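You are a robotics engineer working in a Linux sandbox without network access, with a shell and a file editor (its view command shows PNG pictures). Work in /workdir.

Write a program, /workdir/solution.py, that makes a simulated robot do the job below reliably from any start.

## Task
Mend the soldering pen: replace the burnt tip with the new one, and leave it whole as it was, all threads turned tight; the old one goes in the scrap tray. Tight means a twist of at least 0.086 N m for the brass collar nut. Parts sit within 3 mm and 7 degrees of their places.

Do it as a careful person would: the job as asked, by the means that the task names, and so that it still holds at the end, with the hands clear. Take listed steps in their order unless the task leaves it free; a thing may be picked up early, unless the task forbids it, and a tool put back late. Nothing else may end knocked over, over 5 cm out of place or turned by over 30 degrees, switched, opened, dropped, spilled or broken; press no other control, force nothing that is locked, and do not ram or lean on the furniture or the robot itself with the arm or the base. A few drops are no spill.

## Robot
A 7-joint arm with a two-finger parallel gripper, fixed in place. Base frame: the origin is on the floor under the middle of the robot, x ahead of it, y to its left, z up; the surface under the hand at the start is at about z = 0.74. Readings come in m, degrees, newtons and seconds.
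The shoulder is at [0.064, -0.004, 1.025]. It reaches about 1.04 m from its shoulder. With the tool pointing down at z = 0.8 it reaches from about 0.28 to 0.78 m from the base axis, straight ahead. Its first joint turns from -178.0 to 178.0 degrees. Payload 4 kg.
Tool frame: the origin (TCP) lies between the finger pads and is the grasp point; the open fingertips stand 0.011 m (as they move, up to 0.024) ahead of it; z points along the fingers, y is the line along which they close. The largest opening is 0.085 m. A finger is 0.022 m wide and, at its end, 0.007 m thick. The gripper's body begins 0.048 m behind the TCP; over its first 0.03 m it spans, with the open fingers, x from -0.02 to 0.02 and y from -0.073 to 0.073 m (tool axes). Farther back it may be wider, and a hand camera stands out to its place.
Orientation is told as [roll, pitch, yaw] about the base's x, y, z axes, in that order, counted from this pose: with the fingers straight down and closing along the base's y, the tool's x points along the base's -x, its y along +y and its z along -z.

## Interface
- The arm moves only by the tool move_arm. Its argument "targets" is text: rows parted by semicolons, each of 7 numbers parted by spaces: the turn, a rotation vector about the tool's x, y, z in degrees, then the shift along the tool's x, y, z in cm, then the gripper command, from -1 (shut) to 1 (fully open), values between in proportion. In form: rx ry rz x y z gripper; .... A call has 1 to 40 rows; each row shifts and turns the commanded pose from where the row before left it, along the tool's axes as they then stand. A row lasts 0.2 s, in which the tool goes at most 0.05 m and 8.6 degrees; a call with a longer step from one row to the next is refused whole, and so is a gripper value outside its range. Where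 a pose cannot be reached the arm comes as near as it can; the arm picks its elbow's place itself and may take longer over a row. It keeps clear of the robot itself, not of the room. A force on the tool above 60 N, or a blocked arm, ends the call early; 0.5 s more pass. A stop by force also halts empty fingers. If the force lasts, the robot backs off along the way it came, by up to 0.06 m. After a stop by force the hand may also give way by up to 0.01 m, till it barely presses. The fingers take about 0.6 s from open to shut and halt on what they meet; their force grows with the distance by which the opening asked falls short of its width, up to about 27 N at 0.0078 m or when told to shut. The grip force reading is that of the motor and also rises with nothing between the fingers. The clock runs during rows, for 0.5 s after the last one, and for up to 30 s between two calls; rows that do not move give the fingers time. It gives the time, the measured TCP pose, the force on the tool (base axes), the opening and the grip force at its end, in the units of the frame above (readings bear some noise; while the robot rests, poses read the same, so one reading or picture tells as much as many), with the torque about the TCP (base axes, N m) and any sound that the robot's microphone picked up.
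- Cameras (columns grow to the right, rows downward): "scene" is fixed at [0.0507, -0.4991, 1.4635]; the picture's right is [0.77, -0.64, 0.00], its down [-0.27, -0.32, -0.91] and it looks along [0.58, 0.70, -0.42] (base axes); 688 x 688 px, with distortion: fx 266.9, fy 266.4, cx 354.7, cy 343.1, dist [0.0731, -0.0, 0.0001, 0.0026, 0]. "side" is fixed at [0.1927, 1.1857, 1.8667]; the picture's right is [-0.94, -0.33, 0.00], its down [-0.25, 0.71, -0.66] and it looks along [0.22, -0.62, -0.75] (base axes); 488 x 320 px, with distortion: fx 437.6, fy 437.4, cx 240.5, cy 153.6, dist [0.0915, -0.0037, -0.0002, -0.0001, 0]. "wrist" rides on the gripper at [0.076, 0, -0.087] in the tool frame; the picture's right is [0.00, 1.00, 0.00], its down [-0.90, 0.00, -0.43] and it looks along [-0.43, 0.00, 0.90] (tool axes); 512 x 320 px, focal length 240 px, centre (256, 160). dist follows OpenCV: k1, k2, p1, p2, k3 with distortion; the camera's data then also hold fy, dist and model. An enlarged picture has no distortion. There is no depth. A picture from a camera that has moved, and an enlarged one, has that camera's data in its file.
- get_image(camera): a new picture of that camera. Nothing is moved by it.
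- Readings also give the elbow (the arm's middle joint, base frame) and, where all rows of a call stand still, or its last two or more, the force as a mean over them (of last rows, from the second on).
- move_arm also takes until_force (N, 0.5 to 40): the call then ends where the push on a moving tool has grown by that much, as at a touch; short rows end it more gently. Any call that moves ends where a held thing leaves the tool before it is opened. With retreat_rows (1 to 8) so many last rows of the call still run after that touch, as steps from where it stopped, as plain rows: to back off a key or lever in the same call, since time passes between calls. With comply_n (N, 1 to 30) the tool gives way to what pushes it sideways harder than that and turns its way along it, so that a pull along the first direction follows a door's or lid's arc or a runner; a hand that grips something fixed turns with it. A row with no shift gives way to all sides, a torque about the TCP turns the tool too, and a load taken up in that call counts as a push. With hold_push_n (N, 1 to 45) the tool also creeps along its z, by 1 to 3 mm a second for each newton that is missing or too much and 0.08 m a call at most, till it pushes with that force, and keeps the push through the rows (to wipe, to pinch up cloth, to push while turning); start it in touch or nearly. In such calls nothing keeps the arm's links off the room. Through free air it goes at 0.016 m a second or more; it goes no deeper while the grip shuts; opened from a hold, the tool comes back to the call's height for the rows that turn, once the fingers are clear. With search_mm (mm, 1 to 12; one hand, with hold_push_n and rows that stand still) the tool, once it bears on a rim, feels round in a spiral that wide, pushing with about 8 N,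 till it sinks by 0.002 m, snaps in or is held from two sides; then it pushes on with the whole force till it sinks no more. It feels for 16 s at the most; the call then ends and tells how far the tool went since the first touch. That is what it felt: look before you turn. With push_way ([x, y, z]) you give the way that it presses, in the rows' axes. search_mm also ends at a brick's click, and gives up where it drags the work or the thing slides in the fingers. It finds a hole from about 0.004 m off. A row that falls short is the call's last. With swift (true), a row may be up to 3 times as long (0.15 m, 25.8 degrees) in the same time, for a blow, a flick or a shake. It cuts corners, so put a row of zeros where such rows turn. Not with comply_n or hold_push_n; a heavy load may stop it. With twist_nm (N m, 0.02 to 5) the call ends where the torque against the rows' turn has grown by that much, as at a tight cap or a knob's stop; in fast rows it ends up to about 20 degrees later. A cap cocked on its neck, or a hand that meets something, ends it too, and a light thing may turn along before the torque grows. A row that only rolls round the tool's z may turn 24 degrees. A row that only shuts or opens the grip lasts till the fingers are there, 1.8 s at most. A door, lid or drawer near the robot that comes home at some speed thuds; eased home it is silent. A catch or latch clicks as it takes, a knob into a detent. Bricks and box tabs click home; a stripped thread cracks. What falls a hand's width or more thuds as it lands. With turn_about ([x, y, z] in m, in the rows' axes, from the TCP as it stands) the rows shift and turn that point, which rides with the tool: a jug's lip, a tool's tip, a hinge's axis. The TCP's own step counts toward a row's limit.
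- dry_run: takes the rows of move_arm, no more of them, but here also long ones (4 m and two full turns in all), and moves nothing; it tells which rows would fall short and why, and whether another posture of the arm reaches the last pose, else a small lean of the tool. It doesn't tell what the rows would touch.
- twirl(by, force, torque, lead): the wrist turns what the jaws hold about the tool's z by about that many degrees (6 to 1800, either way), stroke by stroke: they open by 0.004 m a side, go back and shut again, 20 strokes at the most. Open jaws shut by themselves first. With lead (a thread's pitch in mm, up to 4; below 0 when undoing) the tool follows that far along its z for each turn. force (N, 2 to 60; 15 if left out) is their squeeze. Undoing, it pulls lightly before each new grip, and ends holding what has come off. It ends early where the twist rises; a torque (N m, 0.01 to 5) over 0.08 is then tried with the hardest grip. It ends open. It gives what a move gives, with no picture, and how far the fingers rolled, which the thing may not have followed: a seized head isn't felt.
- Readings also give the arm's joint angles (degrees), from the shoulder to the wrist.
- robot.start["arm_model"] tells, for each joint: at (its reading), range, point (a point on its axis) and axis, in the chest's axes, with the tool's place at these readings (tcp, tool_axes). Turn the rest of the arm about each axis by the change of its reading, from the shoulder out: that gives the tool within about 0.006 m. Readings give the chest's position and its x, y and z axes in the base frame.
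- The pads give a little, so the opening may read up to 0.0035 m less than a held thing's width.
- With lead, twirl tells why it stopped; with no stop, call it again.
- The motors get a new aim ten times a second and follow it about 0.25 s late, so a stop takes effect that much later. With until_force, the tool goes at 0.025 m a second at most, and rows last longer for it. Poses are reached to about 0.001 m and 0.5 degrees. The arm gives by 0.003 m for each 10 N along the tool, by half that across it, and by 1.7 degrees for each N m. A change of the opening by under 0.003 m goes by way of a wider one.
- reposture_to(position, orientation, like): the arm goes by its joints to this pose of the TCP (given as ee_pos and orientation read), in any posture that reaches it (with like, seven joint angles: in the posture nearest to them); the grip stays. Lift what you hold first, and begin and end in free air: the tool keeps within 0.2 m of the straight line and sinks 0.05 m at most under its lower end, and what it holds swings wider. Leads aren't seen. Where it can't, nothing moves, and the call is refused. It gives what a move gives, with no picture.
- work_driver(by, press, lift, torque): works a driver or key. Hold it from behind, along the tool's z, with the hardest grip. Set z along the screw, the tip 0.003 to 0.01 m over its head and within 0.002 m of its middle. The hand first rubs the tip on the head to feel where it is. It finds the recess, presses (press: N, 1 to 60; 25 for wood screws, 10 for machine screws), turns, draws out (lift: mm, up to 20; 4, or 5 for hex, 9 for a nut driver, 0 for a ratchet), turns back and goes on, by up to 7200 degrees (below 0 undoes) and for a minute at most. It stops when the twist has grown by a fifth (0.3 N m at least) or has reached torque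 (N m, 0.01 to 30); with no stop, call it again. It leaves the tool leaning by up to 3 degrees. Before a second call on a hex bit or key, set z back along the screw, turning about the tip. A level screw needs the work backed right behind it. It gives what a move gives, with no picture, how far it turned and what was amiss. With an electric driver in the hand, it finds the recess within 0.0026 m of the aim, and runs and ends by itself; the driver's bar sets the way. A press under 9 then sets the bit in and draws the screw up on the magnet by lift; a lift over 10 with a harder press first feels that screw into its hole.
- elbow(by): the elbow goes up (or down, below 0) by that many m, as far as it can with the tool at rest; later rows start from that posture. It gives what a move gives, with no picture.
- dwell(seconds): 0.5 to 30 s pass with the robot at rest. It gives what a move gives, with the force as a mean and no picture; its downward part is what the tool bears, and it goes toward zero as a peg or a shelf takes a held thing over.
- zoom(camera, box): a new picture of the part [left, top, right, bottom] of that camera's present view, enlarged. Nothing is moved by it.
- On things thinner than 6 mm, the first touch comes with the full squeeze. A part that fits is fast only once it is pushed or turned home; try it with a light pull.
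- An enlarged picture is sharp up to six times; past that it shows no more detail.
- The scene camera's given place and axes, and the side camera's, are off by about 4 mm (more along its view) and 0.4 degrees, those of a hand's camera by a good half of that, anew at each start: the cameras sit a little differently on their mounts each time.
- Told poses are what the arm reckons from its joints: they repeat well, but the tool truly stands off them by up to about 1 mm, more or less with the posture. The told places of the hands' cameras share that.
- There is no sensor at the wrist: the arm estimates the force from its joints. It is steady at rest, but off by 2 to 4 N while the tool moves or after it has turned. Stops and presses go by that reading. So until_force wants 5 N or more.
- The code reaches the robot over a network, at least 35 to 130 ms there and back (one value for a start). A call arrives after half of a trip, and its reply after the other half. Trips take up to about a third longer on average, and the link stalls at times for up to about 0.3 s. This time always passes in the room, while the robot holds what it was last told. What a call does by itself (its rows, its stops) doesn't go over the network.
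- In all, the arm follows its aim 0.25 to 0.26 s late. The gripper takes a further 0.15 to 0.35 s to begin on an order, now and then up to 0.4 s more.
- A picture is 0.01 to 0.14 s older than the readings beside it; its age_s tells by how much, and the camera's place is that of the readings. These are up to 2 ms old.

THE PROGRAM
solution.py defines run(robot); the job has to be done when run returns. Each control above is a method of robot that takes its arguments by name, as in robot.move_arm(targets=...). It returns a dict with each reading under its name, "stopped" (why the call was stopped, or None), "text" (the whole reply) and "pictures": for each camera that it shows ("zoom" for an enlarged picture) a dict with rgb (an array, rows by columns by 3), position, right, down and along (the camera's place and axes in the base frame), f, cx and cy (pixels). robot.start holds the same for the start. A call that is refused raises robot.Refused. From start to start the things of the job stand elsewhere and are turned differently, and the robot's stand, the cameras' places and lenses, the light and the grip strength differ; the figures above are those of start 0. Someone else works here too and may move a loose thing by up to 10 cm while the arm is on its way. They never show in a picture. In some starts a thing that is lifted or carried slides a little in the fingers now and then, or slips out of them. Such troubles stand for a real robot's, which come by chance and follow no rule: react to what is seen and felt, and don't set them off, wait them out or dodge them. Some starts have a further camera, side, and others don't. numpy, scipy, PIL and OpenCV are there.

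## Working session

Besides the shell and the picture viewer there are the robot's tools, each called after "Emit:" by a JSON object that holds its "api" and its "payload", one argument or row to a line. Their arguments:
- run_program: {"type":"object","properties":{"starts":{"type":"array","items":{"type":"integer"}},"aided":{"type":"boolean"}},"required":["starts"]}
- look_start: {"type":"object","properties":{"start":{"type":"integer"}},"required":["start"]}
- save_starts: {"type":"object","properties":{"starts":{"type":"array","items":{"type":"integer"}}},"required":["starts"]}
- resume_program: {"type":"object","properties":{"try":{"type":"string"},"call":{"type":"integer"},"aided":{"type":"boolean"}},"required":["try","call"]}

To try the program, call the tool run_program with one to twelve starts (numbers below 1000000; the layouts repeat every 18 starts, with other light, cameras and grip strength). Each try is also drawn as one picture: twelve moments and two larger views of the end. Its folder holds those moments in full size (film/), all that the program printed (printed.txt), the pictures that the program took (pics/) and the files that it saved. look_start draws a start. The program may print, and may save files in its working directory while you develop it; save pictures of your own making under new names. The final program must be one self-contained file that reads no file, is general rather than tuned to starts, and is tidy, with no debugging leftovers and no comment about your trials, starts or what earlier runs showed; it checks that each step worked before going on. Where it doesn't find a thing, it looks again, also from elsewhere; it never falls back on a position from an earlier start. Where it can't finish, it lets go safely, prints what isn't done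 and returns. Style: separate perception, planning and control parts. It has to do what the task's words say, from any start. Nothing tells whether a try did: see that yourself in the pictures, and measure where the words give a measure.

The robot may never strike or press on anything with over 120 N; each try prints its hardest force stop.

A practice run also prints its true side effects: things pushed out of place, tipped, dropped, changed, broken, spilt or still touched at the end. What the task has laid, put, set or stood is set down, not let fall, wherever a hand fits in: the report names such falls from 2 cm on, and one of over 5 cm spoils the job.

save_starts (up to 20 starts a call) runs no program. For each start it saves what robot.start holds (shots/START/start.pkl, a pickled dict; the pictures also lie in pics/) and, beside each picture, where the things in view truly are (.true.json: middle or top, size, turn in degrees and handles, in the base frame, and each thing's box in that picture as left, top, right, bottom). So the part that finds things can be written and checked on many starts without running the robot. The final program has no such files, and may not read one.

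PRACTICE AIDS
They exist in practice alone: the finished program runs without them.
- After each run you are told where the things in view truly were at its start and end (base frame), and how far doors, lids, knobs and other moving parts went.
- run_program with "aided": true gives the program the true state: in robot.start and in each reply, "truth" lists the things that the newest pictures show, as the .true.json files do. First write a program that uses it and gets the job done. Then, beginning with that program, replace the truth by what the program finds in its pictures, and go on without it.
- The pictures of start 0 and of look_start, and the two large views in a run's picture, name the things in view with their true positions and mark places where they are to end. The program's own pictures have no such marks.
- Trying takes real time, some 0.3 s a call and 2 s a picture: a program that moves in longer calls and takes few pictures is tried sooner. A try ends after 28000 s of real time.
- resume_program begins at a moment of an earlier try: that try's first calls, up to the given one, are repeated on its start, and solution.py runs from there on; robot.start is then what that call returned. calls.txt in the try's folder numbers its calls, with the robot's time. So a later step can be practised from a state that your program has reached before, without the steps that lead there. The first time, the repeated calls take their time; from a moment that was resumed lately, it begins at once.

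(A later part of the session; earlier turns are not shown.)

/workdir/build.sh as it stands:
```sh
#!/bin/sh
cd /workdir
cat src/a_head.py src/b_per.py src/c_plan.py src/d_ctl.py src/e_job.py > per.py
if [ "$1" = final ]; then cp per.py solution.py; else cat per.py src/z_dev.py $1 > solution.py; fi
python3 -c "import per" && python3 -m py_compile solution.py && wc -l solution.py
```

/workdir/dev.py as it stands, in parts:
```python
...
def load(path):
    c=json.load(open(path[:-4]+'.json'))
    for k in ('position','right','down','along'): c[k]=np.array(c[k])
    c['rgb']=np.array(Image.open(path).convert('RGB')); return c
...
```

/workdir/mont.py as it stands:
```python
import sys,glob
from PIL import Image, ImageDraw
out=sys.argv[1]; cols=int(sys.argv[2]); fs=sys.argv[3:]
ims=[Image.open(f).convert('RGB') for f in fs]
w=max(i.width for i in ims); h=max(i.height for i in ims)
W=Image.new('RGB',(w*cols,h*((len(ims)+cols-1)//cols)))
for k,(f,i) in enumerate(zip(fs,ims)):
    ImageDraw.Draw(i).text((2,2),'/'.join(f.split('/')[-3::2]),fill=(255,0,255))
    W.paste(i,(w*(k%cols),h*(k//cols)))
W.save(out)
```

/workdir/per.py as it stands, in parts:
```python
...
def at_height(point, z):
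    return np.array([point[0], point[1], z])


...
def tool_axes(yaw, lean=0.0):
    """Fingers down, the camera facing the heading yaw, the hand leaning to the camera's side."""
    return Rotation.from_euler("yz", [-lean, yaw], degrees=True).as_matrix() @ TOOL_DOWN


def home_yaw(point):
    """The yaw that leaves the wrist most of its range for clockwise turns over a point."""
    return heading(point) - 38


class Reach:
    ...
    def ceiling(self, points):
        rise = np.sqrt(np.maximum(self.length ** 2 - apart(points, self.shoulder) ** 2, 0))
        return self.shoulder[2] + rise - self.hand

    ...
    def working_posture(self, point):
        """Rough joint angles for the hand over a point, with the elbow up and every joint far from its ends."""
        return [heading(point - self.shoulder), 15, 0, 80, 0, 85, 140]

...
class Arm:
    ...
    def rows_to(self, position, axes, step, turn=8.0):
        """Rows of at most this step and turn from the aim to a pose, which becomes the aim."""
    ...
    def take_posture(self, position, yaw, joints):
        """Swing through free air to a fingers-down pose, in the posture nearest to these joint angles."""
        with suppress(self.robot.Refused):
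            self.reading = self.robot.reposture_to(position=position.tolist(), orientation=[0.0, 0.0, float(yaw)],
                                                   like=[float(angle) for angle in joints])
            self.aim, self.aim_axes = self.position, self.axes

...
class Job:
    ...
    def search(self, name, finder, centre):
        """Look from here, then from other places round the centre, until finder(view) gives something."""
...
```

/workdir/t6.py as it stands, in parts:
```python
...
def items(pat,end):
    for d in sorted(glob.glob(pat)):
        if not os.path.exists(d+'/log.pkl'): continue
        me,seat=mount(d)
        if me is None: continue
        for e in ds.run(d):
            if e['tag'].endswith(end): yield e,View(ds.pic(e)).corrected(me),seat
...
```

View /workdir/m.png

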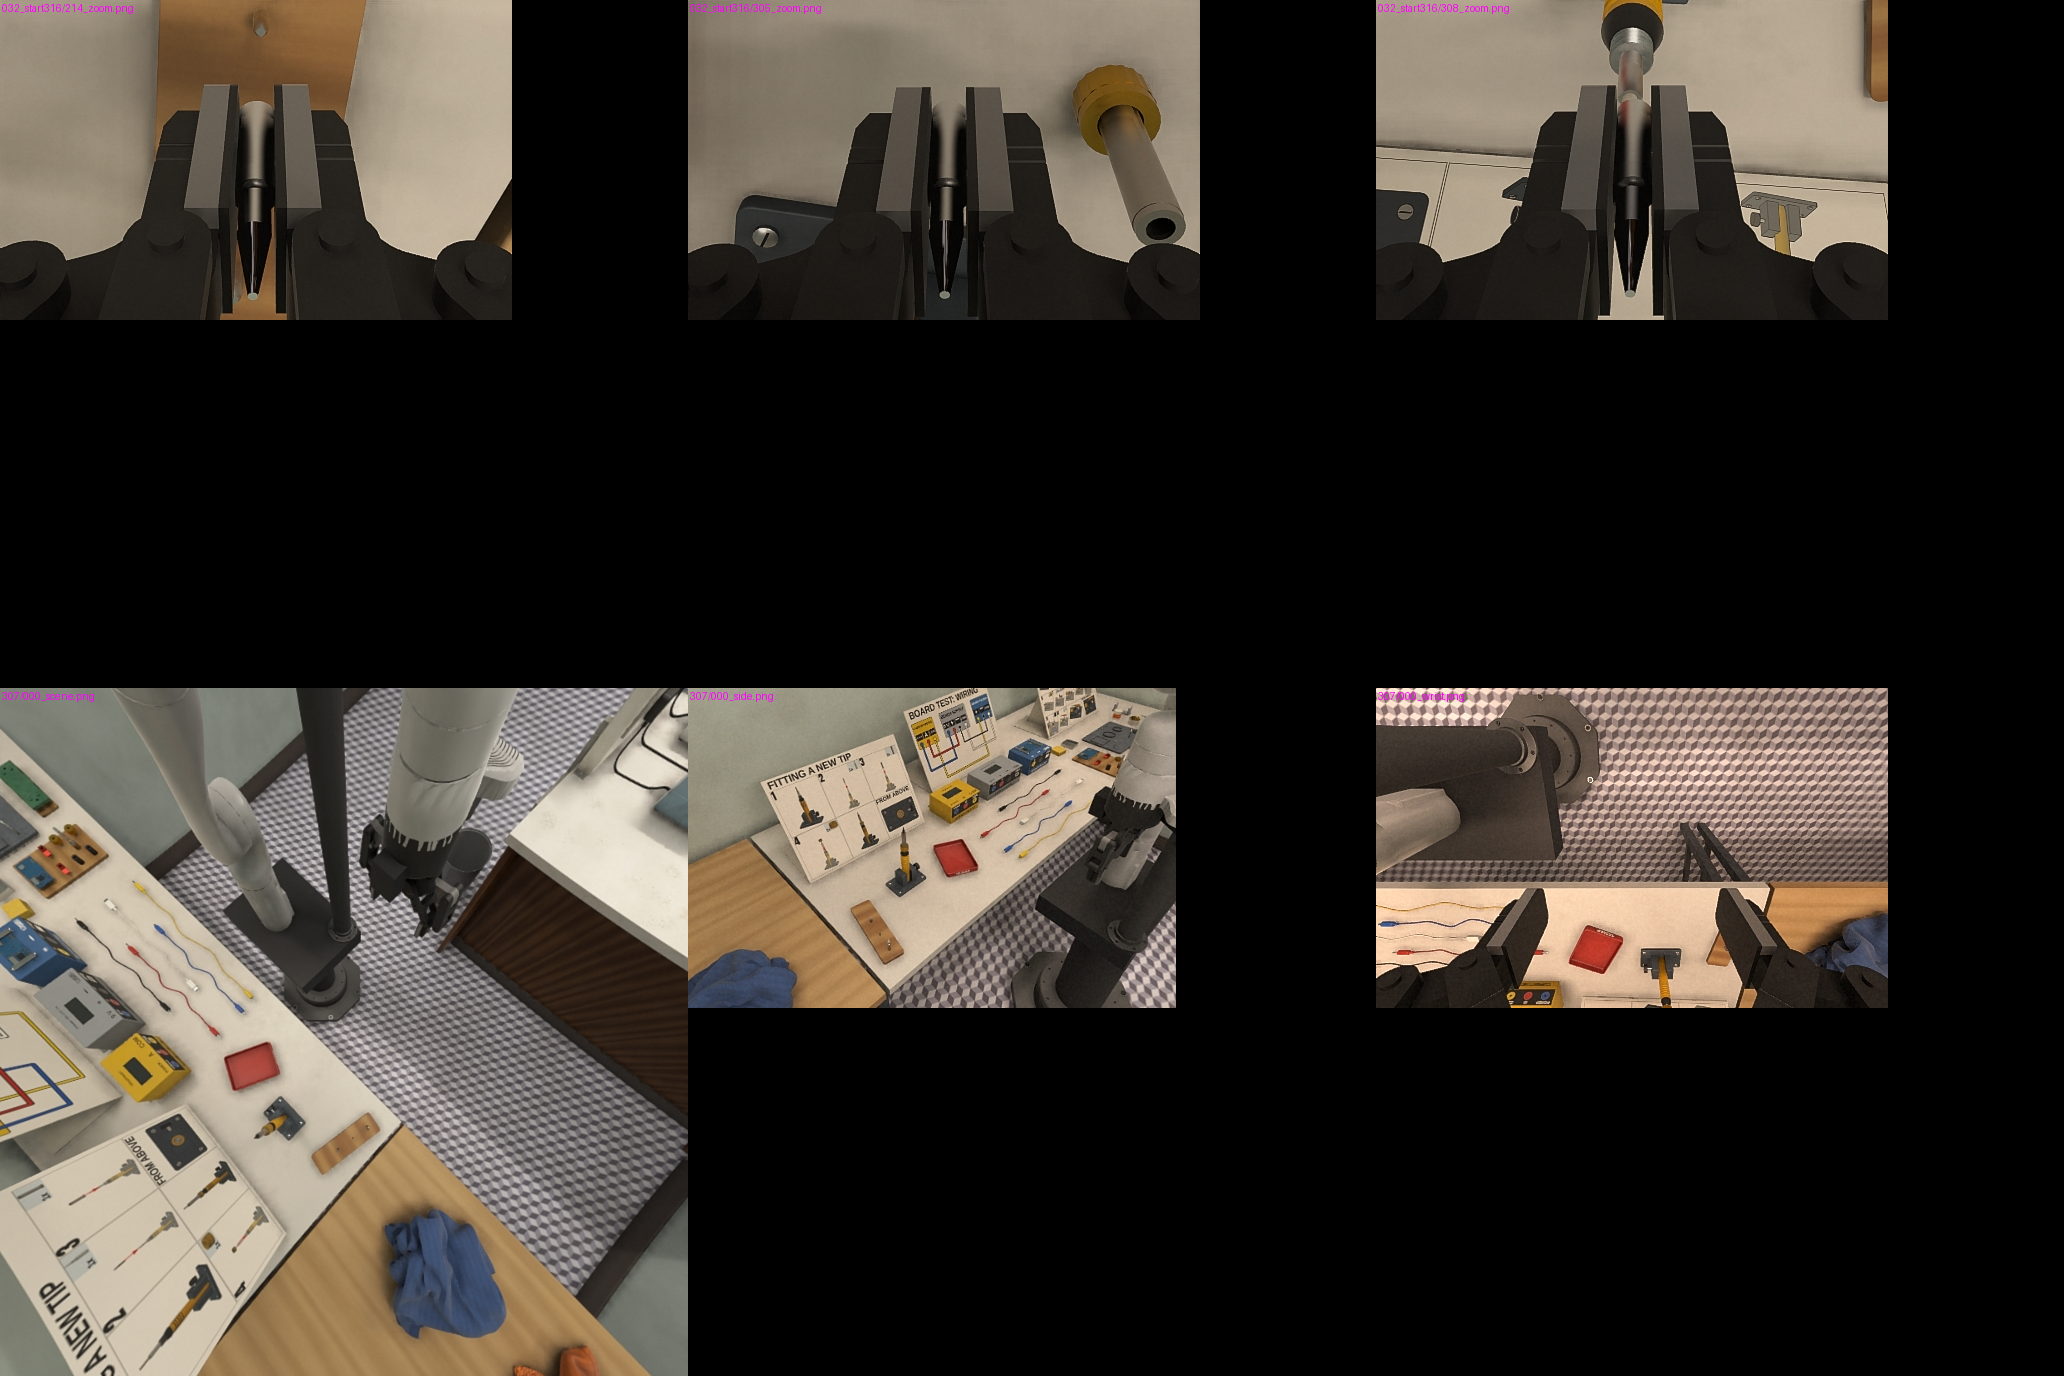

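```bash
cd /workdir && cat > x_mast.py <<'E'

def _run(robot):
    job=Job(robot); arm=job.arm
    def show(tag,f):
        try: r=f(); print(tag,r.get('ee_pos'),r.get('joint angles'),r.get('stopped'),[l for l in r['text'].split('\n') if 'row' in l or 'reach' in l][:3])
        except robot.Refused as e: print(tag,'REFUSED',e)
    rb=robot.rb
    show('repo',lambda:rb.reposture_to(position=[0.002,0.376,1.13],orientation=[0,0,52.],like=[98,15,0,80,0,85,140]))
    for row in('0 0 0 -1 0 0 1','0 0 0 -3 0 0 1','0 0 0 1 0 0 1','0 0 0 0 1 0 1','0 0 0 0 -1 0 1','0 0 0 0 0 -1 1','0 0 0 -32 -6 -1 1'):
        show('dry '+row,lambda:rb.dry_run(targets=row))
    show('small',lambda:rb.move_arm(targets='0 0 0 -0.3 0 0 1'))
    show('mid',lambda:rb.move_arm(targets='0 0 0 -2.5 -0.5 0 1'))
    show('big',lambda:rb.move_arm(targets='0 0 0 -4.9 0 0 1;0 0 0 -4.9 0 0 1'))
    show('repo2',lambda:rb.reposture_to(position=[0.323,0.316,1.13],orientation=[0,0,6.],like=[50,15,0,80,0,85,140]))
    show('elbow',lambda:rb.elbow(by=-0.02))
    show('mid',lambda:rb.move_arm(targets='0 0 0 -2.5 -0.5 0 1'))
E
./build.sh x_mast.py
```

```text
1404 solution.py
```

Emit:
{"api": "run_program", "payload": {
  "starts": [307],
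  "aided": true
}}

```text
start 307: the program ran to its end; ended at 11 s after 14 calls; force stops 0; side effects: none; picture: runs/034_start307/film.png
truly, at the start (base frame, m): new tip middle [0.308, 0.626, 0.772], turned -100.0 degrees; steel barrel middle [0.45, 0.45, 0.902], turned -90.0 degrees; brass collar nut middle [0.45, 0.45, 0.875], turned -90.0 degrees; scrap top [0.416, 0.284, 0.744], turned -115.0 degrees
truly, at the end (base frame, m): new tip middle [0.308, 0.626, 0.772], turned -100.0 degrees; steel barrel middle [0.45, 0.45, 0.902], turned -90.0 degrees; brass collar nut middle [0.45, 0.45, 0.875], turned -90.0 degrees; scrap top [0.416, 0.284, 0.744], turned -115.0 degrees; scrap tray middle [0.416, 0.284, 0.749], turned -115.0 degrees; blue patch plug middle [0.332, 0.134, 0.746], turned 0.0 degrees; red patch plug middle [0.426, 0.137, 0.746], turned 0.0 degrees; yellow patch plug middle [0.285, 0.124, 0.746], turned 0.0 degrees
repo REFUSED it found no way there; nothing moved
dry 0 0 0 -1 0 0 1 None None None ['every row is in reach']
dry 0 0 0 -3 0 0 1 None None None ["would fall short: row 1 (row 1: the arm would meet the robot's body; short by 0.01 m and 0.0 degrees; another posture of the arm reaches the last pose)"]
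dry 0 0 0 1 0 0 1 None None None ["would fall short: row 1 (row 1: the arm would meet the robot's body; short by 0.006 m and 0.0 degrees; another posture of the arm reaches the last pose)"]
dry 0 0 0 0 1 0 1 None None None ['every row is in reach']
dry 0 0 0 0 -1 0 1 None None None ['every row is in reach']
dry 0 0 0 0 0 -1 1 None None None ["would fall short: row 1 (row 1: the arm would meet the robot's body; short by 0.007 m and 0.0 degrees; another posture of the arm reaches the last pose)"]
dry 0 0 0 -32 -6 -1 1 None None None ["would fall short: row 1 (row 1: the arm would meet the robot's body; short by 0.279 m and 0.0 degrees; another posture of the arm reaches the last pose)"]
small [0.0048, 0.3758, 1.1001] [97.9, 9.2, -0.3, 86.4, 0.1, 84.4, 81.7] None []
mid [0.0047, 0.3758, 1.1002] [97.9, 9.2, -0.3, 86.4, 0.1, 84.4, 81.7] stopped in row 1: the arm was blocked (arm near the robot's body); the commanded pose is now the measured one ["stopped in row 1: the arm was blocked (arm near the robot's body); the commanded pose is now the measured one"]
big [0.0075, 0.3759, 1.1] [97.6, 9.1, -0.2, 86.5, 0.0, 84.4, 82.1] None ["out of reach, approached as far as the arm can: row 1 (row 1: the arm would meet the robot's body; short by 0.046 m and 0.0 degrees)"]
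repo2 [0.3235, 0.3156, 1.1298] [49.4, 13.4, -0.9, 75.6, 0.3, 91.1, 135.5] None []
elbow [0.3231, 0.3159, 1.1297] [13.0, 21.4, -57.1, 74.4, 18.0, 93.6, 118.7] None []
mid [0.3486, 0.3136, 1.1295] [12.8, 23.7, -56.1, 71.5, 19.5, 94.7, 121.0] None []
end t 0.0 calls 0
```

```bash
cd /workdir && python3 - <<'E'
import pickle,numpy as np,os
s=pickle.load(open('shots/307/start.pkl','rb'))
def ray(c,u,v):
    p=s['pictures'][c]; x=np.array([(u-p['cx'])/p['f'],(v-p['cy'])/p['f']])
    k=p.get('dist',[0])[0] if p.get('dist') is not None else 0
    y=x.copy()
    for _ in range(10): y=x/(1+k*(y@y))
    d=y[0]*np.array(p['right'])+y[1]*np.array(p['down'])+np.array(p['along']); return np.array(p['position']),d/np.linalg.norm(d)
R=[ray('scene',343,244),ray('side',450,242),ray('wrist',140,62)]
A=sum(np.eye(3)-np.outer(d,d) for o,d in R); b=sum((np.eye(3)-np.outer(d,d))@o for o,d in R); print('mast base',np.linalg.solve(A,b))
print({c:(p['position'],p.get('model')) for c,p in s['pictures'].items()})
E
ls runs/034_start307/film; python3 mont.py m.png 4 $(ls runs/034_start307/film/*.png | sed -n '1p;5p;6p;7p;8p;9p;10p;12p')
```

```text
mast base [-0.05309438  0.19010643  0.78444957]
{'scene': (array([0.2199, 0.4998, 1.4618]), 'radial'), 'wrist': (array([-0.0741,  0.3765,  1.1866]), None), 'side': (array([-0.1196,  0.9033,  1.5603]), 'radial')}
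00_0s.png
01_0s.png
02_0s.png
03_7s.png
04_7s.png
05_7s.png
06_7s.png
07_7s.png
08_7s.png
09_11s.png
10_11s.png
11_11s.png
```

View /workdir/runs/034_start307/film.png

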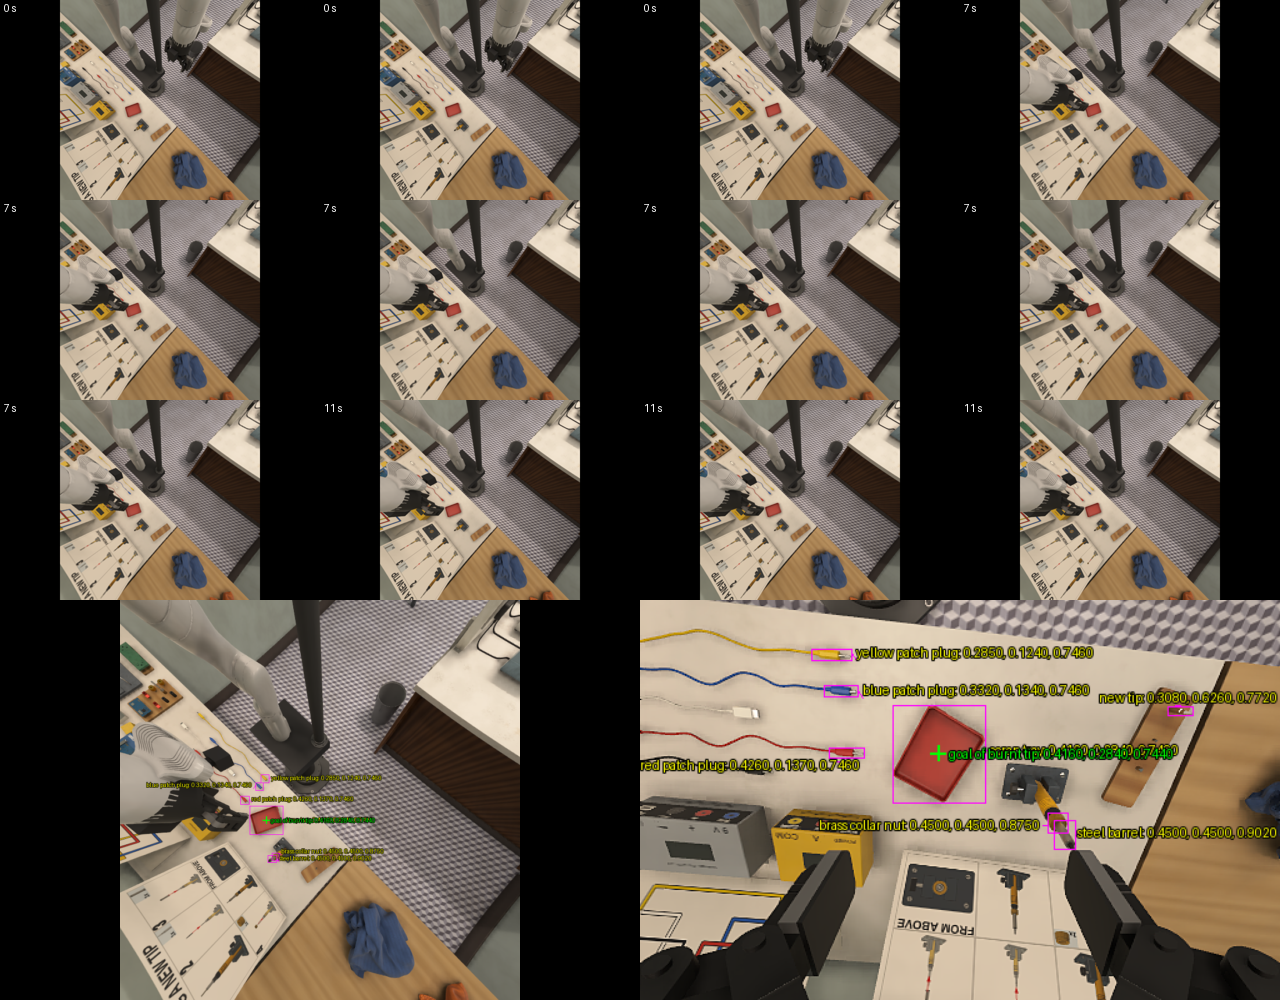

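```bash
cd /workdir && ls runs/032_start306/pics | head -5; python3 - <<'E'
import json,glob,numpy as np,re
S={}
for f in glob.glob('runs/*/pics/000_scene.json')+glob.glob('shots/*/pics/000_scene.json'):
    n=int(re.search(r'(?:start|shots/)(\d+)',f)[1]); S[n]=np.array(json.load(open(f))['position'])
print(len(S))
for n,p in sorted(S.items(),key=lambda t:np.linalg.norm(t[1][:2]-[0.35,0.3]))[:45]: print(n,p.round(2),end='; ')
P=np.array(list(S.values())); print(np.percentile(P,[0,10,50,90,100],axis=0))
E
```

```text
000_scene.json
000_scene.png
000_side.json
000_side.png
000_wrist.json
84
16 [0.4  0.5  1.46]; 28 [0.4  0.5  1.46]; 48 [0.22 0.5  1.46]; 18 [0.22 0.5  1.46]; 307 [0.22 0.5  1.46]; 21 [0.4  0.65 1.3 ]; 210 [0.4  0.65 1.3 ]; 12 [0.4  0.65 1.3 ]; 10 [0.4  0.65 1.46]; 2 [0.4  0.65 1.46]; 20 [0.05 0.5  1.3 ]; 15 [0.05 0.5  1.3 ]; 317 [0.05 0.5  1.46]; 27 [0.05 0.5  1.3 ]; 11 [0.05 0.5  1.46]; 104 [0.22 0.65 1.46]; 311 [0.22 0.65 1.46]; 45 [0.22 0.65 1.46]; 36 [0.22 0.65 1.46]; 37 [0.22 0.65 1.46]; 25 [0.05 0.65 1.3 ]; 5 [0.05 0.65 1.3 ]; 78 [0.05 0.65 1.3 ]; 55 [0.05 0.65 1.3 ]; 314 [0.05 0.65 1.3 ]; 19 [0.05 0.65 1.46]; 100 [0.05 0.65 1.46]; 46 [ 0.4 -0.5  1.3]; 6 [ 0.4 -0.5  1.3]; 60 [ 0.4 -0.5  1.3]; 51 [ 0.4  -0.5   1.46]; 3 [ 0.4 -0.5  1.3]; 31 [ 0.4 -0.5  1.3]; 204 [ 0.4 -0.5  1.3]; 203 [ 0.4 -0.5  1.3]; 1 [ 0.4  -0.5   1.46]; 8 [ 0.4  -0.5   1.46]; 207 [ 0.22 -0.5   1.3 ]; 52 [ 0.22 -0.5   1.3 ]; 26 [ 0.22 -0.5   1.3 ]; 42 [ 0.22 -0.5   1.46]; 105 [ 0.22 -0.5   1.46]; 206 [ 0.22 -0.5   1.3 ]; 211 [ 0.22 -0.5   1.3 ]; 17 [ 0.22 -0.5   1.46]; [[ 0.0499  -0.6491   1.3021 ]
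 [ 0.0504  -0.64897  1.30233]
 [ 0.2202  -0.499    1.30275]
 [ 0.4002   0.64927  1.4625 ]
 [ 0.4006   0.6495   1.4635 ]]
```

Emit:
{"api": "save_starts", "payload": {
  "starts": [1008,1026,1044,1062,1080,1098,1116,1134,1152,1170,1188,1206,1224,1242,1260,1278,1296,1314,1332,1350]
}}

```text
shots/1008: start.pkl, pics/000_scene.true.json, pics/000_wrist.true.json, pics/000_side.true.json
shots/1026: start.pkl, pics/000_scene.true.json, pics/000_wrist.true.json, pics/000_side.true.json
shots/1044: start.pkl, pics/000_scene.true.json, pics/000_wrist.true.json, pics/000_side.true.json
shots/1062: start.pkl, pics/000_scene.true.json, pics/000_wrist.true.json, pics/000_side.true.json
shots/1080: start.pkl, pics/000_scene.true.json, pics/000_wrist.true.json, pics/000_side.true.json
shots/1098: start.pkl, pics/000_scene.true.json, pics/000_wrist.true.json, pics/000_side.true.json
shots/1116: start.pkl, pics/000_scene.true.json, pics/000_wrist.true.json, pics/000_side.true.json
shots/1134: start.pkl, pics/000_scene.true.json, pics/000_wrist.true.json, pics/000_side.true.json
shots/1152: start.pkl, pics/000_scene.true.json, pics/000_wrist.true.json, pics/000_side.true.json
shots/1170: start.pkl, pics/000_scene.true.json, pics/000_wrist.true.json, pics/000_side.true.json
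shots/1188: start.pkl, pics/000_scene.true.json, pics/000_wrist.true.json, pics/000_side.true.json
shots/1206: start.pkl, pics/000_scene.true.json, pics/000_wrist.true.json, pics/000_side.true.json
shots/1224: start.pkl, pics/000_scene.true.json, pics/000_wrist.true.json, pics/000_side.true.json
shots/1242: start.pkl, pics/000_scene.true.json, pics/000_wrist.true.json, pics/000_side.true.json
shots/1260: start.pkl, pics/000_scene.true.json, pics/000_wrist.true.json, pics/000_side.true.json
shots/1278: start.pkl, pics/000_scene.true.json, pics/000_wrist.true.json, pics/000_side.true.json
shots/1296: start.pkl, pics/000_scene.true.json, pics/000_wrist.true.json, pics/000_side.true.json
shots/1314: start.pkl, pics/000_scene.true.json, pics/000_wrist.true.json, pics/000_side.true.json
shots/1332: start.pkl, pics/000_scene.true.json, pics/000_wrist.true.json, pics/000_side.true.json
shots/1350: start.pkl, pics/000_scene.true.json, pics/000_wrist.true.json, pics/000_side.true.json
```

Emit:
{"api": "save_starts", "payload": {
  "starts": [1009,1027,1045,1063,1081,1099,1117,1135,1153,1171,1189,1207,1225,1243,1261,1279,1297,1315,1333,1351]
}}

```text
shots/1009: start.pkl, pics/000_scene.true.json, pics/000_wrist.true.json, pics/000_side.true.json
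shots/1027: start.pkl, pics/000_scene.true.json, pics/000_wrist.true.json, pics/000_side.true.json
shots/1045: start.pkl, pics/000_scene.true.json, pics/000_wrist.true.json, pics/000_side.true.json
shots/1063: start.pkl, pics/000_scene.true.json, pics/000_wrist.true.json, pics/000_side.true.json
shots/1081: start.pkl, pics/000_scene.true.json, pics/000_wrist.true.json, pics/000_side.true.json
shots/1099: start.pkl, pics/000_scene.true.json, pics/000_wrist.true.json, pics/000_side.true.json
shots/1117: start.pkl, pics/000_scene.true.json, pics/000_wrist.true.json, pics/000_side.true.json
shots/1135: start.pkl, pics/000_scene.true.json, pics/000_wrist.true.json, pics/000_side.true.json
shots/1153: start.pkl, pics/000_scene.true.json, pics/000_wrist.true.json, pics/000_side.true.json
shots/1171: start.pkl, pics/000_scene.true.json, pics/000_wrist.true.json, pics/000_side.true.json
shots/1189: start.pkl, pics/000_scene.true.json, pics/000_wrist.true.json, pics/000_side.true.json
shots/1207: start.pkl, pics/000_scene.true.json, pics/000_wrist.true.json, pics/000_side.true.json
shots/1225: start.pkl, pics/000_scene.true.json, pics/000_wrist.true.json, pics/000_side.true.json
shots/1243: start.pkl, pics/000_scene.true.json, pics/000_wrist.true.json, pics/000_side.true.json
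shots/1261: start.pkl, pics/000_scene.true.json, pics/000_wrist.true.json, pics/000_side.true.json
shots/1279: start.pkl, pics/000_scene.true.json, pics/000_wrist.true.json, pics/000_side.true.json
shots/1297: start.pkl, pics/000_scene.true.json, pics/000_wrist.true.json, pics/000_side.true.json
shots/1315: start.pkl, pics/000_scene.true.json, pics/000_wrist.true.json, pics/000_side.true.json
shots/1333: start.pkl, pics/000_scene.true.json, pics/000_wrist.true.json, pics/000_side.true.json
shots/1351: start.pkl, pics/000_scene.true.json, pics/000_wrist.true.json, pics/000_side.true.json
```

Emit:
{"api": "save_starts", "payload": {
  "starts": [1016,1034,1052,1070,1088,1106,1124,1142,1160,1178,1196,1214,1232,1250,1268,1286,1304,1322,1340,1358]
}}

```text
shots/1016: start.pkl, pics/000_scene.true.json, pics/000_wrist.true.json, pics/000_side.true.json
shots/1034: start.pkl, pics/000_scene.true.json, pics/000_wrist.true.json, pics/000_side.true.json
shots/1052: start.pkl, pics/000_scene.true.json, pics/000_wrist.true.json, pics/000_side.true.json
shots/1070: start.pkl, pics/000_scene.true.json, pics/000_wrist.true.json, pics/000_side.true.json
shots/1088: start.pkl, pics/000_scene.true.json, pics/000_wrist.true.json, pics/000_side.true.json
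shots/1106: start.pkl, pics/000_scene.true.json, pics/000_wrist.true.json, pics/000_side.true.json
shots/1124: start.pkl, pics/000_scene.true.json, pics/000_wrist.true.json, pics/000_side.true.json
shots/1142: start.pkl, pics/000_scene.true.json, pics/000_wrist.true.json, pics/000_side.true.json
shots/1160: start.pkl, pics/000_scene.true.json, pics/000_wrist.true.json, pics/000_side.true.json
shots/1178: start.pkl, pics/000_scene.true.json, pics/000_wrist.true.json, pics/000_side.true.json
shots/1196: start.pkl, pics/000_scene.true.json, pics/000_wrist.true.json, pics/000_side.true.json
shots/1214: start.pkl, pics/000_scene.true.json, pics/000_wrist.true.json, pics/000_side.true.json
shots/1232: start.pkl, pics/000_scene.true.json, pics/000_wrist.true.json, pics/000_side.true.json
shots/1250: start.pkl, pics/000_scene.true.json, pics/000_wrist.true.json, pics/000_side.true.json
shots/1268: start.pkl, pics/000_scene.true.json, pics/000_wrist.true.json, pics/000_side.true.json
shots/1286: start.pkl, pics/000_scene.true.json, pics/000_wrist.true.json, pics/000_side.true.json
shots/1304: start.pkl, pics/000_scene.true.json, pics/000_wrist.true.json, pics/000_side.true.json
shots/1322: start.pkl, pics/000_scene.true.json, pics/000_wrist.true.json, pics/000_side.true.json
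shots/1340: start.pkl, pics/000_scene.true.json, pics/000_wrist.true.json, pics/000_side.true.json
shots/1358: start.pkl, pics/000_scene.true.json, pics/000_wrist.true.json, pics/000_side.true.json
```

Emit:
{"api": "save_starts", "payload": {
  "starts": [1017,1035,1053,1071,1089,1107,1125,1143,1161,1179,1018,1036,1054,1072,1090,1108,1126,1144,1162,1180]
}}

```text
shots/1017: start.pkl, pics/000_scene.true.json, pics/000_wrist.true.json, pics/000_side.true.json
shots/1035: start.pkl, pics/000_scene.true.json, pics/000_wrist.true.json, pics/000_side.true.json
shots/1053: start.pkl, pics/000_scene.true.json, pics/000_wrist.true.json, pics/000_side.true.json
shots/1071: start.pkl, pics/000_scene.true.json, pics/000_wrist.true.json, pics/000_side.true.json
shots/1089: start.pkl, pics/000_scene.true.json, pics/000_wrist.true.json, pics/000_side.true.json
shots/1107: start.pkl, pics/000_scene.true.json, pics/000_wrist.true.json, pics/000_side.true.json
shots/1125: start.pkl, pics/000_scene.true.json, pics/000_wrist.true.json, pics/000_side.true.json
shots/1143: start.pkl, pics/000_scene.true.json, pics/000_wrist.true.json, pics/000_side.true.json
shots/1161: start.pkl, pics/000_scene.true.json, pics/000_wrist.true.json, pics/000_side.true.json
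shots/1179: start.pkl, pics/000_scene.true.json, pics/000_wrist.true.json, pics/000_side.true.json
shots/1018: start.pkl, pics/000_scene.true.json, pics/000_wrist.true.json, pics/000_side.true.json
shots/1036: start.pkl, pics/000_scene.true.json, pics/000_wrist.true.json, pics/000_side.true.json
shots/1054: start.pkl, pics/000_scene.true.json, pics/000_wrist.true.json, pics/000_side.true.json
shots/1072: start.pkl, pics/000_scene.true.json, pics/000_wrist.true.json, pics/000_side.true.json
shots/1090: start.pkl, pics/000_scene.true.json, pics/000_wrist.true.json, pics/000_side.true.json
shots/1108: start.pkl, pics/000_scene.true.json, pics/000_wrist.true.json, pics/000_side.true.json
shots/1126: start.pkl, pics/000_scene.true.json, pics/000_wrist.true.json, pics/000_side.true.json
shots/1144: start.pkl, pics/000_scene.true.json, pics/000_wrist.true.json, pics/000_side.true.json
shots/1162: start.pkl, pics/000_scene.true.json, pics/000_wrist.true.json, pics/000_side.true.json
shots/1180: start.pkl, pics/000_scene.true.json, pics/000_wrist.true.json, pics/000_side.true.json
```

```bash
cd /workdir && cat > cams.py <<'E'
import json,glob,numpy as np,re
S={}
for f in glob.glob('runs/*/pics/000_scene.json')+glob.glob('shots/*/pics/000_scene.json'):
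    n=int(re.search(r'(?:start|shots/)(\d+)',f)[1]); S[n]=np.array(json.load(open(f))['position'])
if __name__=='__main__':
  for l in range(18):
    D={}
    for n,p in S.items():
        if n%18==l: D.setdefault(tuple(p.round(2).tolist()) if p[1]>0 else 'neg',[]).append(n)
    print(l,'neg',len(D.pop('neg',[])),dict(sorted(D.items())))
E
python3 cams.py
```

```text
0 neg 11 {(0.05, 0.5, 1.3): [1206], (0.05, 0.5, 1.46): [1314], (0.05, 0.65, 1.3): [1080, 1278, 1026, 1098], (0.05, 0.65, 1.46): [1008], (0.22, 0.5, 1.46): [18, 1044], (0.22, 0.65, 1.3): [1332, 1062], (0.22, 0.65, 1.46): [36, 1296], (0.4, 0.65, 1.46): [1116]}
1 neg 15 {(0.05, 0.5, 1.3): [1207, 1081], (0.05, 0.5, 1.46): [1027], (0.05, 0.65, 1.3): [55, 1351], (0.05, 0.65, 1.46): [19], (0.22, 0.5, 1.46): [307], (0.22, 0.65, 1.46): [37, 1063, 1315]}
2 neg 2 {(0.05, 0.5, 1.3): [20], (0.4, 0.65, 1.46): [2]}
3 neg 3 {(0.4, 0.65, 1.3): [21]}
4 neg 3 {}
5 neg 2 {(0.05, 0.65, 1.3): [5], (0.22, 0.65, 1.46): [311]}
6 neg 7 {(0.05, 0.65, 1.3): [78]}
7 neg 5 {(0.05, 0.65, 1.3): [25]}
8 neg 17 {(0.05, 0.65, 1.3): [314, 1286, 1340, 1322], (0.22, 0.5, 1.46): [1016], (0.22, 0.65, 1.3): [1178, 1160], (0.22, 0.65, 1.46): [1070]}
9 neg 8 {(0.05, 0.5, 1.3): [27], (0.05, 0.65, 1.3): [1053], (0.22, 0.5, 1.46): [1161, 1017, 1143], (0.22, 0.65, 1.46): [45], (0.4, 0.65, 1.46): [1071]}
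10 neg 9 {(0.05, 0.65, 1.3): [1036], (0.05, 0.65, 1.46): [100], (0.22, 0.5, 1.46): [1180], (0.22, 0.65, 1.3): [1054], (0.4, 0.5, 1.46): [28], (0.4, 0.65, 1.46): [10, 1018]}
11 neg 4 {(0.05, 0.5, 1.46): [11, 317]}
12 neg 2 {(0.22, 0.5, 1.46): [48], (0.4, 0.65, 1.3): [210, 12]}
13 neg 5 {}
14 neg 2 {(0.22, 0.65, 1.46): [104]}
15 neg 2 {(0.05, 0.5, 1.3): [15]}
16 neg 2 {(0.4, 0.5, 1.46): [16]}
17 neg 4 {}
```

```bash
cd /workdir && cat > x_map.py <<'E'

def _run(robot):
    import re
    job=Job(robot); arm=job.arm; rb=robot.rb
    p=np.array([0.42,0.12,1.1]); arm.take_posture(p,0,job.reach.working_posture(p))
    print('cam',rb.start['pictures']['scene']['position'],'start',rb.start['ee_pos'],'now',arm.position)
    a0,x0=arm.aim,arm.aim_axes
    for x in np.arange(0.5,0.19,-0.05):
        out=[]
        for y in np.arange(0.3,0.66,0.05):
            arm.aim,arm.aim_axes=a0,x0; q=np.array([x,y,0.8]); top=min(1.15,job.reach.ceiling(q)); ax=tool_axes(home_yaw(q))
            rows=[r for g,a in((at_height(a0,0.8),x0),(q,ax),(at_height(q,top),ax)) for r in arm.rows_to(g,a,9,999)]
            t=rb.dry_run(targets='; '.join(' '.join(f'{v:.4f}' for v in(*r,0)) for r in rows))['text']
            m=re.search(r'row (\d): ([^;]*); short by (\S+) m',t)
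            out.append(f'{top:.2f} ' if not m else ('XXXX' if m[1]!='3' else f'{top-float(m[3]):.2f}')+('B' if 'body' in m[2] else 'r'))
        print(f'x{x:.2f}',*out)
E
./build.sh x_map.py; python3 mont.py m.png 3 shots/{1054,1116,1161,1207,1044,1178}/pics/000_side.png
```

```text
1404 solution.py
```

Emit:
{"api": "run_program", "payload": {
  "starts": [307,1054,28,1116,12,1207],
  "aided": true
}}

```text
start 307: the program ran to its end; ended at 13 s after 57 calls; force stops 0; side effects: none; picture: runs/039_start307/film.png
truly, at the start (base frame, m): new tip middle [0.308, 0.626, 0.772], turned -100.0 degrees; steel barrel middle [0.45, 0.45, 0.902], turned -90.0 degrees; brass collar nut middle [0.45, 0.45, 0.875], turned -90.0 degrees; scrap top [0.416, 0.284, 0.744], turned -115.0 degrees
truly, at the end (base frame, m): new tip middle [0.308, 0.626, 0.772], turned -100.0 degrees; steel barrel middle [0.45, 0.45, 0.902], turned -90.0 degrees; brass collar nut middle [0.45, 0.45, 0.875], turned -90.0 degrees; scrap top [0.416, 0.284, 0.744], turned -115.0 degrees; red patch plug middle [0.426, 0.137, 0.746], turned 0.0 degrees; blue patch plug middle [0.332, 0.134, 0.746], turned 0.0 degrees; yellow patch plug middle [0.285, 0.124, 0.746], turned 0.0 degrees; white patch plug middle [0.379, -0.016, 0.744], turned 0.0 degrees; black patch plug middle [0.473, -0.013, 0.746], turned 0.0 degrees; red patch lead middle [0.426, -0.035, 0.743]; scrap tray middle [0.416, 0.284, 0.749], turned -115.0 degrees; blue patch lead middle [0.332, -0.035, 0.743]; yellow patch lead middle [0.285, -0.11, 0.742]
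cam [0.2199 0.4998 1.4618] start [0.0019, 0.3761, 1.1001] now [0.4199 0.1194 1.1003]
x0.50 1.15  1.15  1.14  1.09  1.02  0.92  XXXXr XXXXr
x0.45 1.15  1.15  1.15  1.14  1.08  1.00  0.87  XXXXr
x0.40 1.15  1.15  1.15  1.15  1.13  1.06  0.96  0.72 
x0.35 1.15  1.15  1.15  1.15  1.15  1.10  1.02  0.89 
x0.30 1.15  1.15  1.15  1.15  1.15  1.14  1.06  0.95 
x0.25 1.15  1.15  1.15  1.15  1.15  1.15  1.09  1.00 
x0.20 1.15  1.15  1.15  1.15  1.15  1.15  1.11  1.02 
end t 5.1 calls 1

start 1054: the program ran to its end; ended at 8 s after 57 calls; force stops 0; side effects: none; picture: runs/039_start1054/film.png
truly, at the start (base frame, m): new tip middle [0.375, 0.536, 0.772], turned -79.0 degrees; steel barrel middle [0.45, 0.4, 0.902], turned -90.0 degrees; brass collar nut middle [0.45, 0.4, 0.875], turned -90.0 degrees; burnt tip middle [0.45, 0.4, 0.922], turned -90.0 degrees; scrap top [0.348, 0.272, 0.744], turned -90.0 degrees; scrap tray middle [0.348, 0.272, 0.749], turned -90.0 degrees
truly, at the end (base frame, m): new tip middle [0.375, 0.536, 0.772], turned -79.0 degrees; steel barrel middle [0.45, 0.4, 0.902], turned -90.0 degrees; brass collar nut middle [0.45, 0.4, 0.875], turned -90.0 degrees; burnt tip middle [0.45, 0.4, 0.922], turned -90.0 degrees; scrap top [0.348, 0.272, 0.744], turned -90.0 degrees; red patch plug middle [0.426, 0.087, 0.746], turned 0.0 degrees; blue patch plug middle [0.332, 0.084, 0.746], turned 0.0 degrees; yellow patch plug middle [0.285, 0.074, 0.746], turned 0.0 degrees; scrap tray middle [0.348, 0.272, 0.749], turned -90.0 degrees; white patch plug middle [0.379, -0.066, 0.744], turned 0.0 degrees; black patch plug middle [0.473, -0.063, 0.746], turned 0.0 degrees; red patch lead middle [0.426, -0.085, 0.743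]; blue patch lead middle [0.332, -0.085, 0.743]
cam [0.2207 0.6493 1.3022] start [0.3741, 0.2665, 1.1561] now [0.42   0.1198 1.1001]
x0.50 1.15  1.15  1.14  1.09  1.02  0.92  XXXXr XXXXr
x0.45 1.15  1.15  1.15  1.14  1.08  1.00  0.87  XXXXr
x0.40 1.15  1.15  1.15  1.15  1.13  1.06  0.96  0.72 
x0.35 1.15  1.15  1.15  1.15  1.15  1.10  1.02  0.89 
x0.30 1.15  1.15  1.15  1.15  1.15  1.14  1.06  0.95 
x0.25 1.15  1.15  1.15  1.15  1.15  1.15  1.09  1.00 
x0.20 1.15  1.15  1.15  1.15  1.15  1.15  1.11  1.02 
end t 2.4 calls 1

start 28: the program ran to its end; ended at 8 s after 57 calls; force stops 0; side effects: none; picture: runs/039_start28/film.png
truly, at the start (base frame, m): new tip middle [0.375, 0.536, 0.772], turned -79.0 degrees; steel barrel middle [0.45, 0.4, 0.902], turned -90.0 degrees; brass collar nut middle [0.45, 0.4, 0.875], turned -90.0 degrees; scrap top [0.348, 0.272, 0.744], turned -90.0 degrees
truly, at the end (base frame, m): new tip middle [0.375, 0.536, 0.772], turned -79.0 degrees; steel barrel middle [0.45, 0.4, 0.902], turned -90.0 degrees; brass collar nut middle [0.45, 0.4, 0.875], turned -90.0 degrees; burnt tip middle [0.45, 0.4, 0.922], turned -90.0 degrees; scrap top [0.348, 0.272, 0.744], turned -90.0 degrees; red patch plug middle [0.426, 0.087, 0.746], turned 0.0 degrees; blue patch plug middle [0.332, 0.084, 0.746], turned 0.0 degrees; yellow patch plug middle [0.285, 0.074, 0.746], turned 0.0 degrees; scrap tray middle [0.348, 0.272, 0.749], turned -90.0 degrees; white patch plug middle [0.379, -0.066, 0.744], turned 0.0 degrees; black patch plug middle [0.473, -0.063, 0.746], turned 0.0 degrees; red patch lead middle [0.426, -0.085, 0.743]; blue patch lead middle [0.332, -0.085, 0.743]
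cam [0.3997 0.4995 1.4619] start [0.2006, 0.318, 1.1734] now [0.4198 0.1195 1.0994]
x0.50 1.15  1.15  1.14  1.09  1.02  0.92  XXXXr XXXXr
x0.45 1.15  1.15  1.15  1.14  1.08  1.00  0.88  XXXXr
x0.40 1.15  1.15  1.15  1.15  1.13  1.06  0.96  0.72 
x0.35 1.15  1.15  1.15  1.15  1.15  1.10  1.02  0.89 
x0.30 1.15  1.15  1.15  1.15  1.15  1.14  1.06  0.96 
x0.25 1.15  1.15  1.15  1.15  1.15  1.15  1.09  1.00 
x0.20 1.15  1.15  1.15  1.15  1.15  1.15  1.11  1.02 
end t 3.5 calls 1

start 1116: the program ran to its end; ended at 12 s after 57 calls; force stops 0; side effects: none; picture: runs/039_start1116/film.png
truly, at the start (base frame, m): new tip middle [0.461, 0.588, 0.772], turned -84.0 degrees; steel barrel middle [0.5, 0.45, 0.902], turned -90.0 degrees; brass collar nut middle [0.5, 0.45, 0.875], turned -90.0 degrees; scrap top [0.395, 0.442, 0.744], turned -178.0 degrees
truly, at the end (base frame, m): new tip middle [0.461, 0.588, 0.772], turned -84.0 degrees; steel barrel middle [0.5, 0.45, 0.902], turned -90.0 degrees; brass collar nut middle [0.5, 0.45, 0.875], turned -90.0 degrees; scrap top [0.395, 0.442, 0.744], turned -178.0 degrees; blue patch plug middle [0.382, 0.134, 0.746], turned 0.0 degrees; red patch plug middle [0.476, 0.137, 0.746], turned 0.0 degrees; yellow patch plug middle [0.335, 0.124, 0.746], turned 0.0 degrees; white patch plug middle [0.429, -0.016, 0.744], turned 0.0 degrees; blue patch lead middle [0.382, -0.035, 0.743]; black patch plug middle [0.523, -0.013, 0.746], turned 0.0 degrees; red patch lead middle [0.476, -0.035, 0.743]; yellow patch lead middle [0.335, -0.11, 0.742]
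cam [0.3996 0.6494 1.463 ] start [0.0622, 0.3705, 1.1855] now [0.4201 0.1203 1.0997]
x0.50 1.15  1.15  1.14  1.09  1.02  0.92  XXXXr XXXXr
x0.45 1.15  1.15  1.15  1.14  1.08  1.00  0.87  XXXXr
x0.40 1.15  1.15  1.15  1.15  1.13  1.06  0.96  0.72 
x0.35 1.15  1.15  1.15  1.15  1.15  1.10  1.02  0.89 
x0.30 1.15  1.15  1.15  1.15  1.15  1.14  1.06  0.95 
x0.25 1.15  1.15  1.15  1.15  1.15  1.15  1.09  1.00 
x0.20 1.15  1.15  1.15  1.15  1.15  1.15  1.11  1.02 
end t 4.9 calls 1

start 12: the program ran to its end; ended at 10 s after 57 calls; force stops 0; side effects: none; picture: runs/039_start12/film.png
truly, at the start (base frame, m): new tip middle [0.396, 0.461, 0.772], turned -87.0 degrees; steel barrel middle [0.45, 0.3, 0.902], turned -90.0 degrees; brass collar nut middle [0.45, 0.3, 0.875], turned -90.0 degrees; burnt tip middle [0.45, 0.3, 0.922], turned -90.0 degrees; scrap top [0.439, 0.167, 0.744], turned -68.0 degrees
truly, at the end (base frame, m): new tip middle [0.396, 0.461, 0.772], turned -87.0 degrees; steel barrel middle [0.45, 0.3, 0.902], turned -90.0 degrees; brass collar nut middle [0.45, 0.3, 0.875], turned -90.0 degrees; burnt tip middle [0.45, 0.3, 0.922], turned -90.0 degrees; scrap top [0.439, 0.167, 0.744], turned -68.0 degrees; scrap tray middle [0.439, 0.167, 0.749], turned -68.0 degrees; red patch plug middle [0.426, -0.013, 0.746], turned 0.0 degrees; blue patch plug middle [0.332, -0.016, 0.746], turned 0.0 degrees; yellow patch plug middle [0.285, -0.026, 0.746], turned 0.0 degrees; tip leaflet middle [0.709, 0.261, 0.873], turned -97.0 degrees
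cam [0.3995 0.6491 1.3022] start [0.0927, 0.364, 1.1837] now [0.4203 0.1198 1.1   ]
x0.50 1.15  1.15  1.14  1.09  1.02  0.92  XXXXr XXXXr
x0.45 1.15  1.15  1.15  1.14  1.08  1.00  0.88  XXXXr
x0.40 1.15  1.15  1.15  1.15  1.13  1.06  0.96  0.72 
x0.35 1.15  1.15  1.15  1.15  1.15  1.10  1.02  0.89 
x0.30 1.15  1.15  1.15  1.15  1.15  1.14  1.06  0.96 
x0.25 1.15  1.15  1.15  1.15  1.15  1.15  1.09  1.00 
x0.20 1.15  1.15  1.15  1.15  1.15  1.15  1.11  1.02 
end t 4.7 calls 1

start 1207: the program ran to its end; ended at 9 s after 57 calls; force stops 0; side effects: none; picture: runs/039_start1207/film.png
truly, at the start (base frame, m): new tip middle [0.308, 0.626, 0.772], turned -100.0 degrees; steel barrel middle [0.45, 0.45, 0.902], turned -90.0 degrees; brass collar nut middle [0.45, 0.45, 0.875], turned -90.0 degrees; burnt tip middle [0.45, 0.45, 0.922], turned -90.0 degrees; scrap top [0.416, 0.284, 0.744], turned -115.0 degrees; scrap tray middle [0.416, 0.284, 0.749], turned -115.0 degrees; red patch plug middle [0.426, 0.137, 0.746], turned 0.0 degrees; blue patch plug middle [0.332, 0.134, 0.746], turned 0.0 degrees; yellow patch plug middle [0.285, 0.124, 0.746], turned 0.0 degrees
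truly, at the end (base frame, m): new tip middle [0.308, 0.626, 0.772], turned -100.0 degrees; steel barrel middle [0.45, 0.45, 0.902], turned -90.0 degrees; brass collar nut middle [0.45, 0.45, 0.875], turned -90.0 degrees; burnt tip middle [0.45, 0.45, 0.922], turned -90.0 degrees; scrap top [0.416, 0.284, 0.744], turned -115.0 degrees; red patch plug middle [0.426, 0.137, 0.746], turned 0.0 degrees; blue patch plug middle [0.332, 0.134, 0.746], turned 0.0 degrees; yellow patch plug middle [0.285, 0.124, 0.746], turned 0.0 degrees; white patch plug middle [0.379, -0.016, 0.744], turned 0.0 degrees; black patch plug middle [0.473, -0.013, 0.746], turned 0.0 degrees; red patch lead middle [0.426, -0.035, 0.743]; scrap tray middle [0.416, 0.284, 0.749], turned -115.0 degrees; blue patch lead middle [0.332, -0.035, 0.743]; yellow patch lead middle [0.285, -0.11, 0.742]
cam [0.051  0.4998 1.3023] start [0.3884, 0.2465, 1.1473] now [0.4197 0.1202 1.1005]
x0.50 1.15  1.15  1.14  1.09  1.02  0.92  XXXXr XXXXr
x0.45 1.15  1.15  1.15  1.14  1.08  1.00  0.87  XXXXr
x0.40 1.15  1.15  1.15  1.15  1.13  1.06  0.96  0.72 
x0.35 1.15  1.15  1.15  1.15  1.15  1.10  1.02  0.89 
x0.30 1.15  1.15  1.15  1.15  1.15  1.14  1.06  0.95 
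x0.25 1.15  1.15  1.15  1.15  1.15  1.15  1.09  1.00 
x0.20 1.15  1.15  1.15  1.15  1.15  1.15  1.11  1.02 
end t 2.1 calls 1
```

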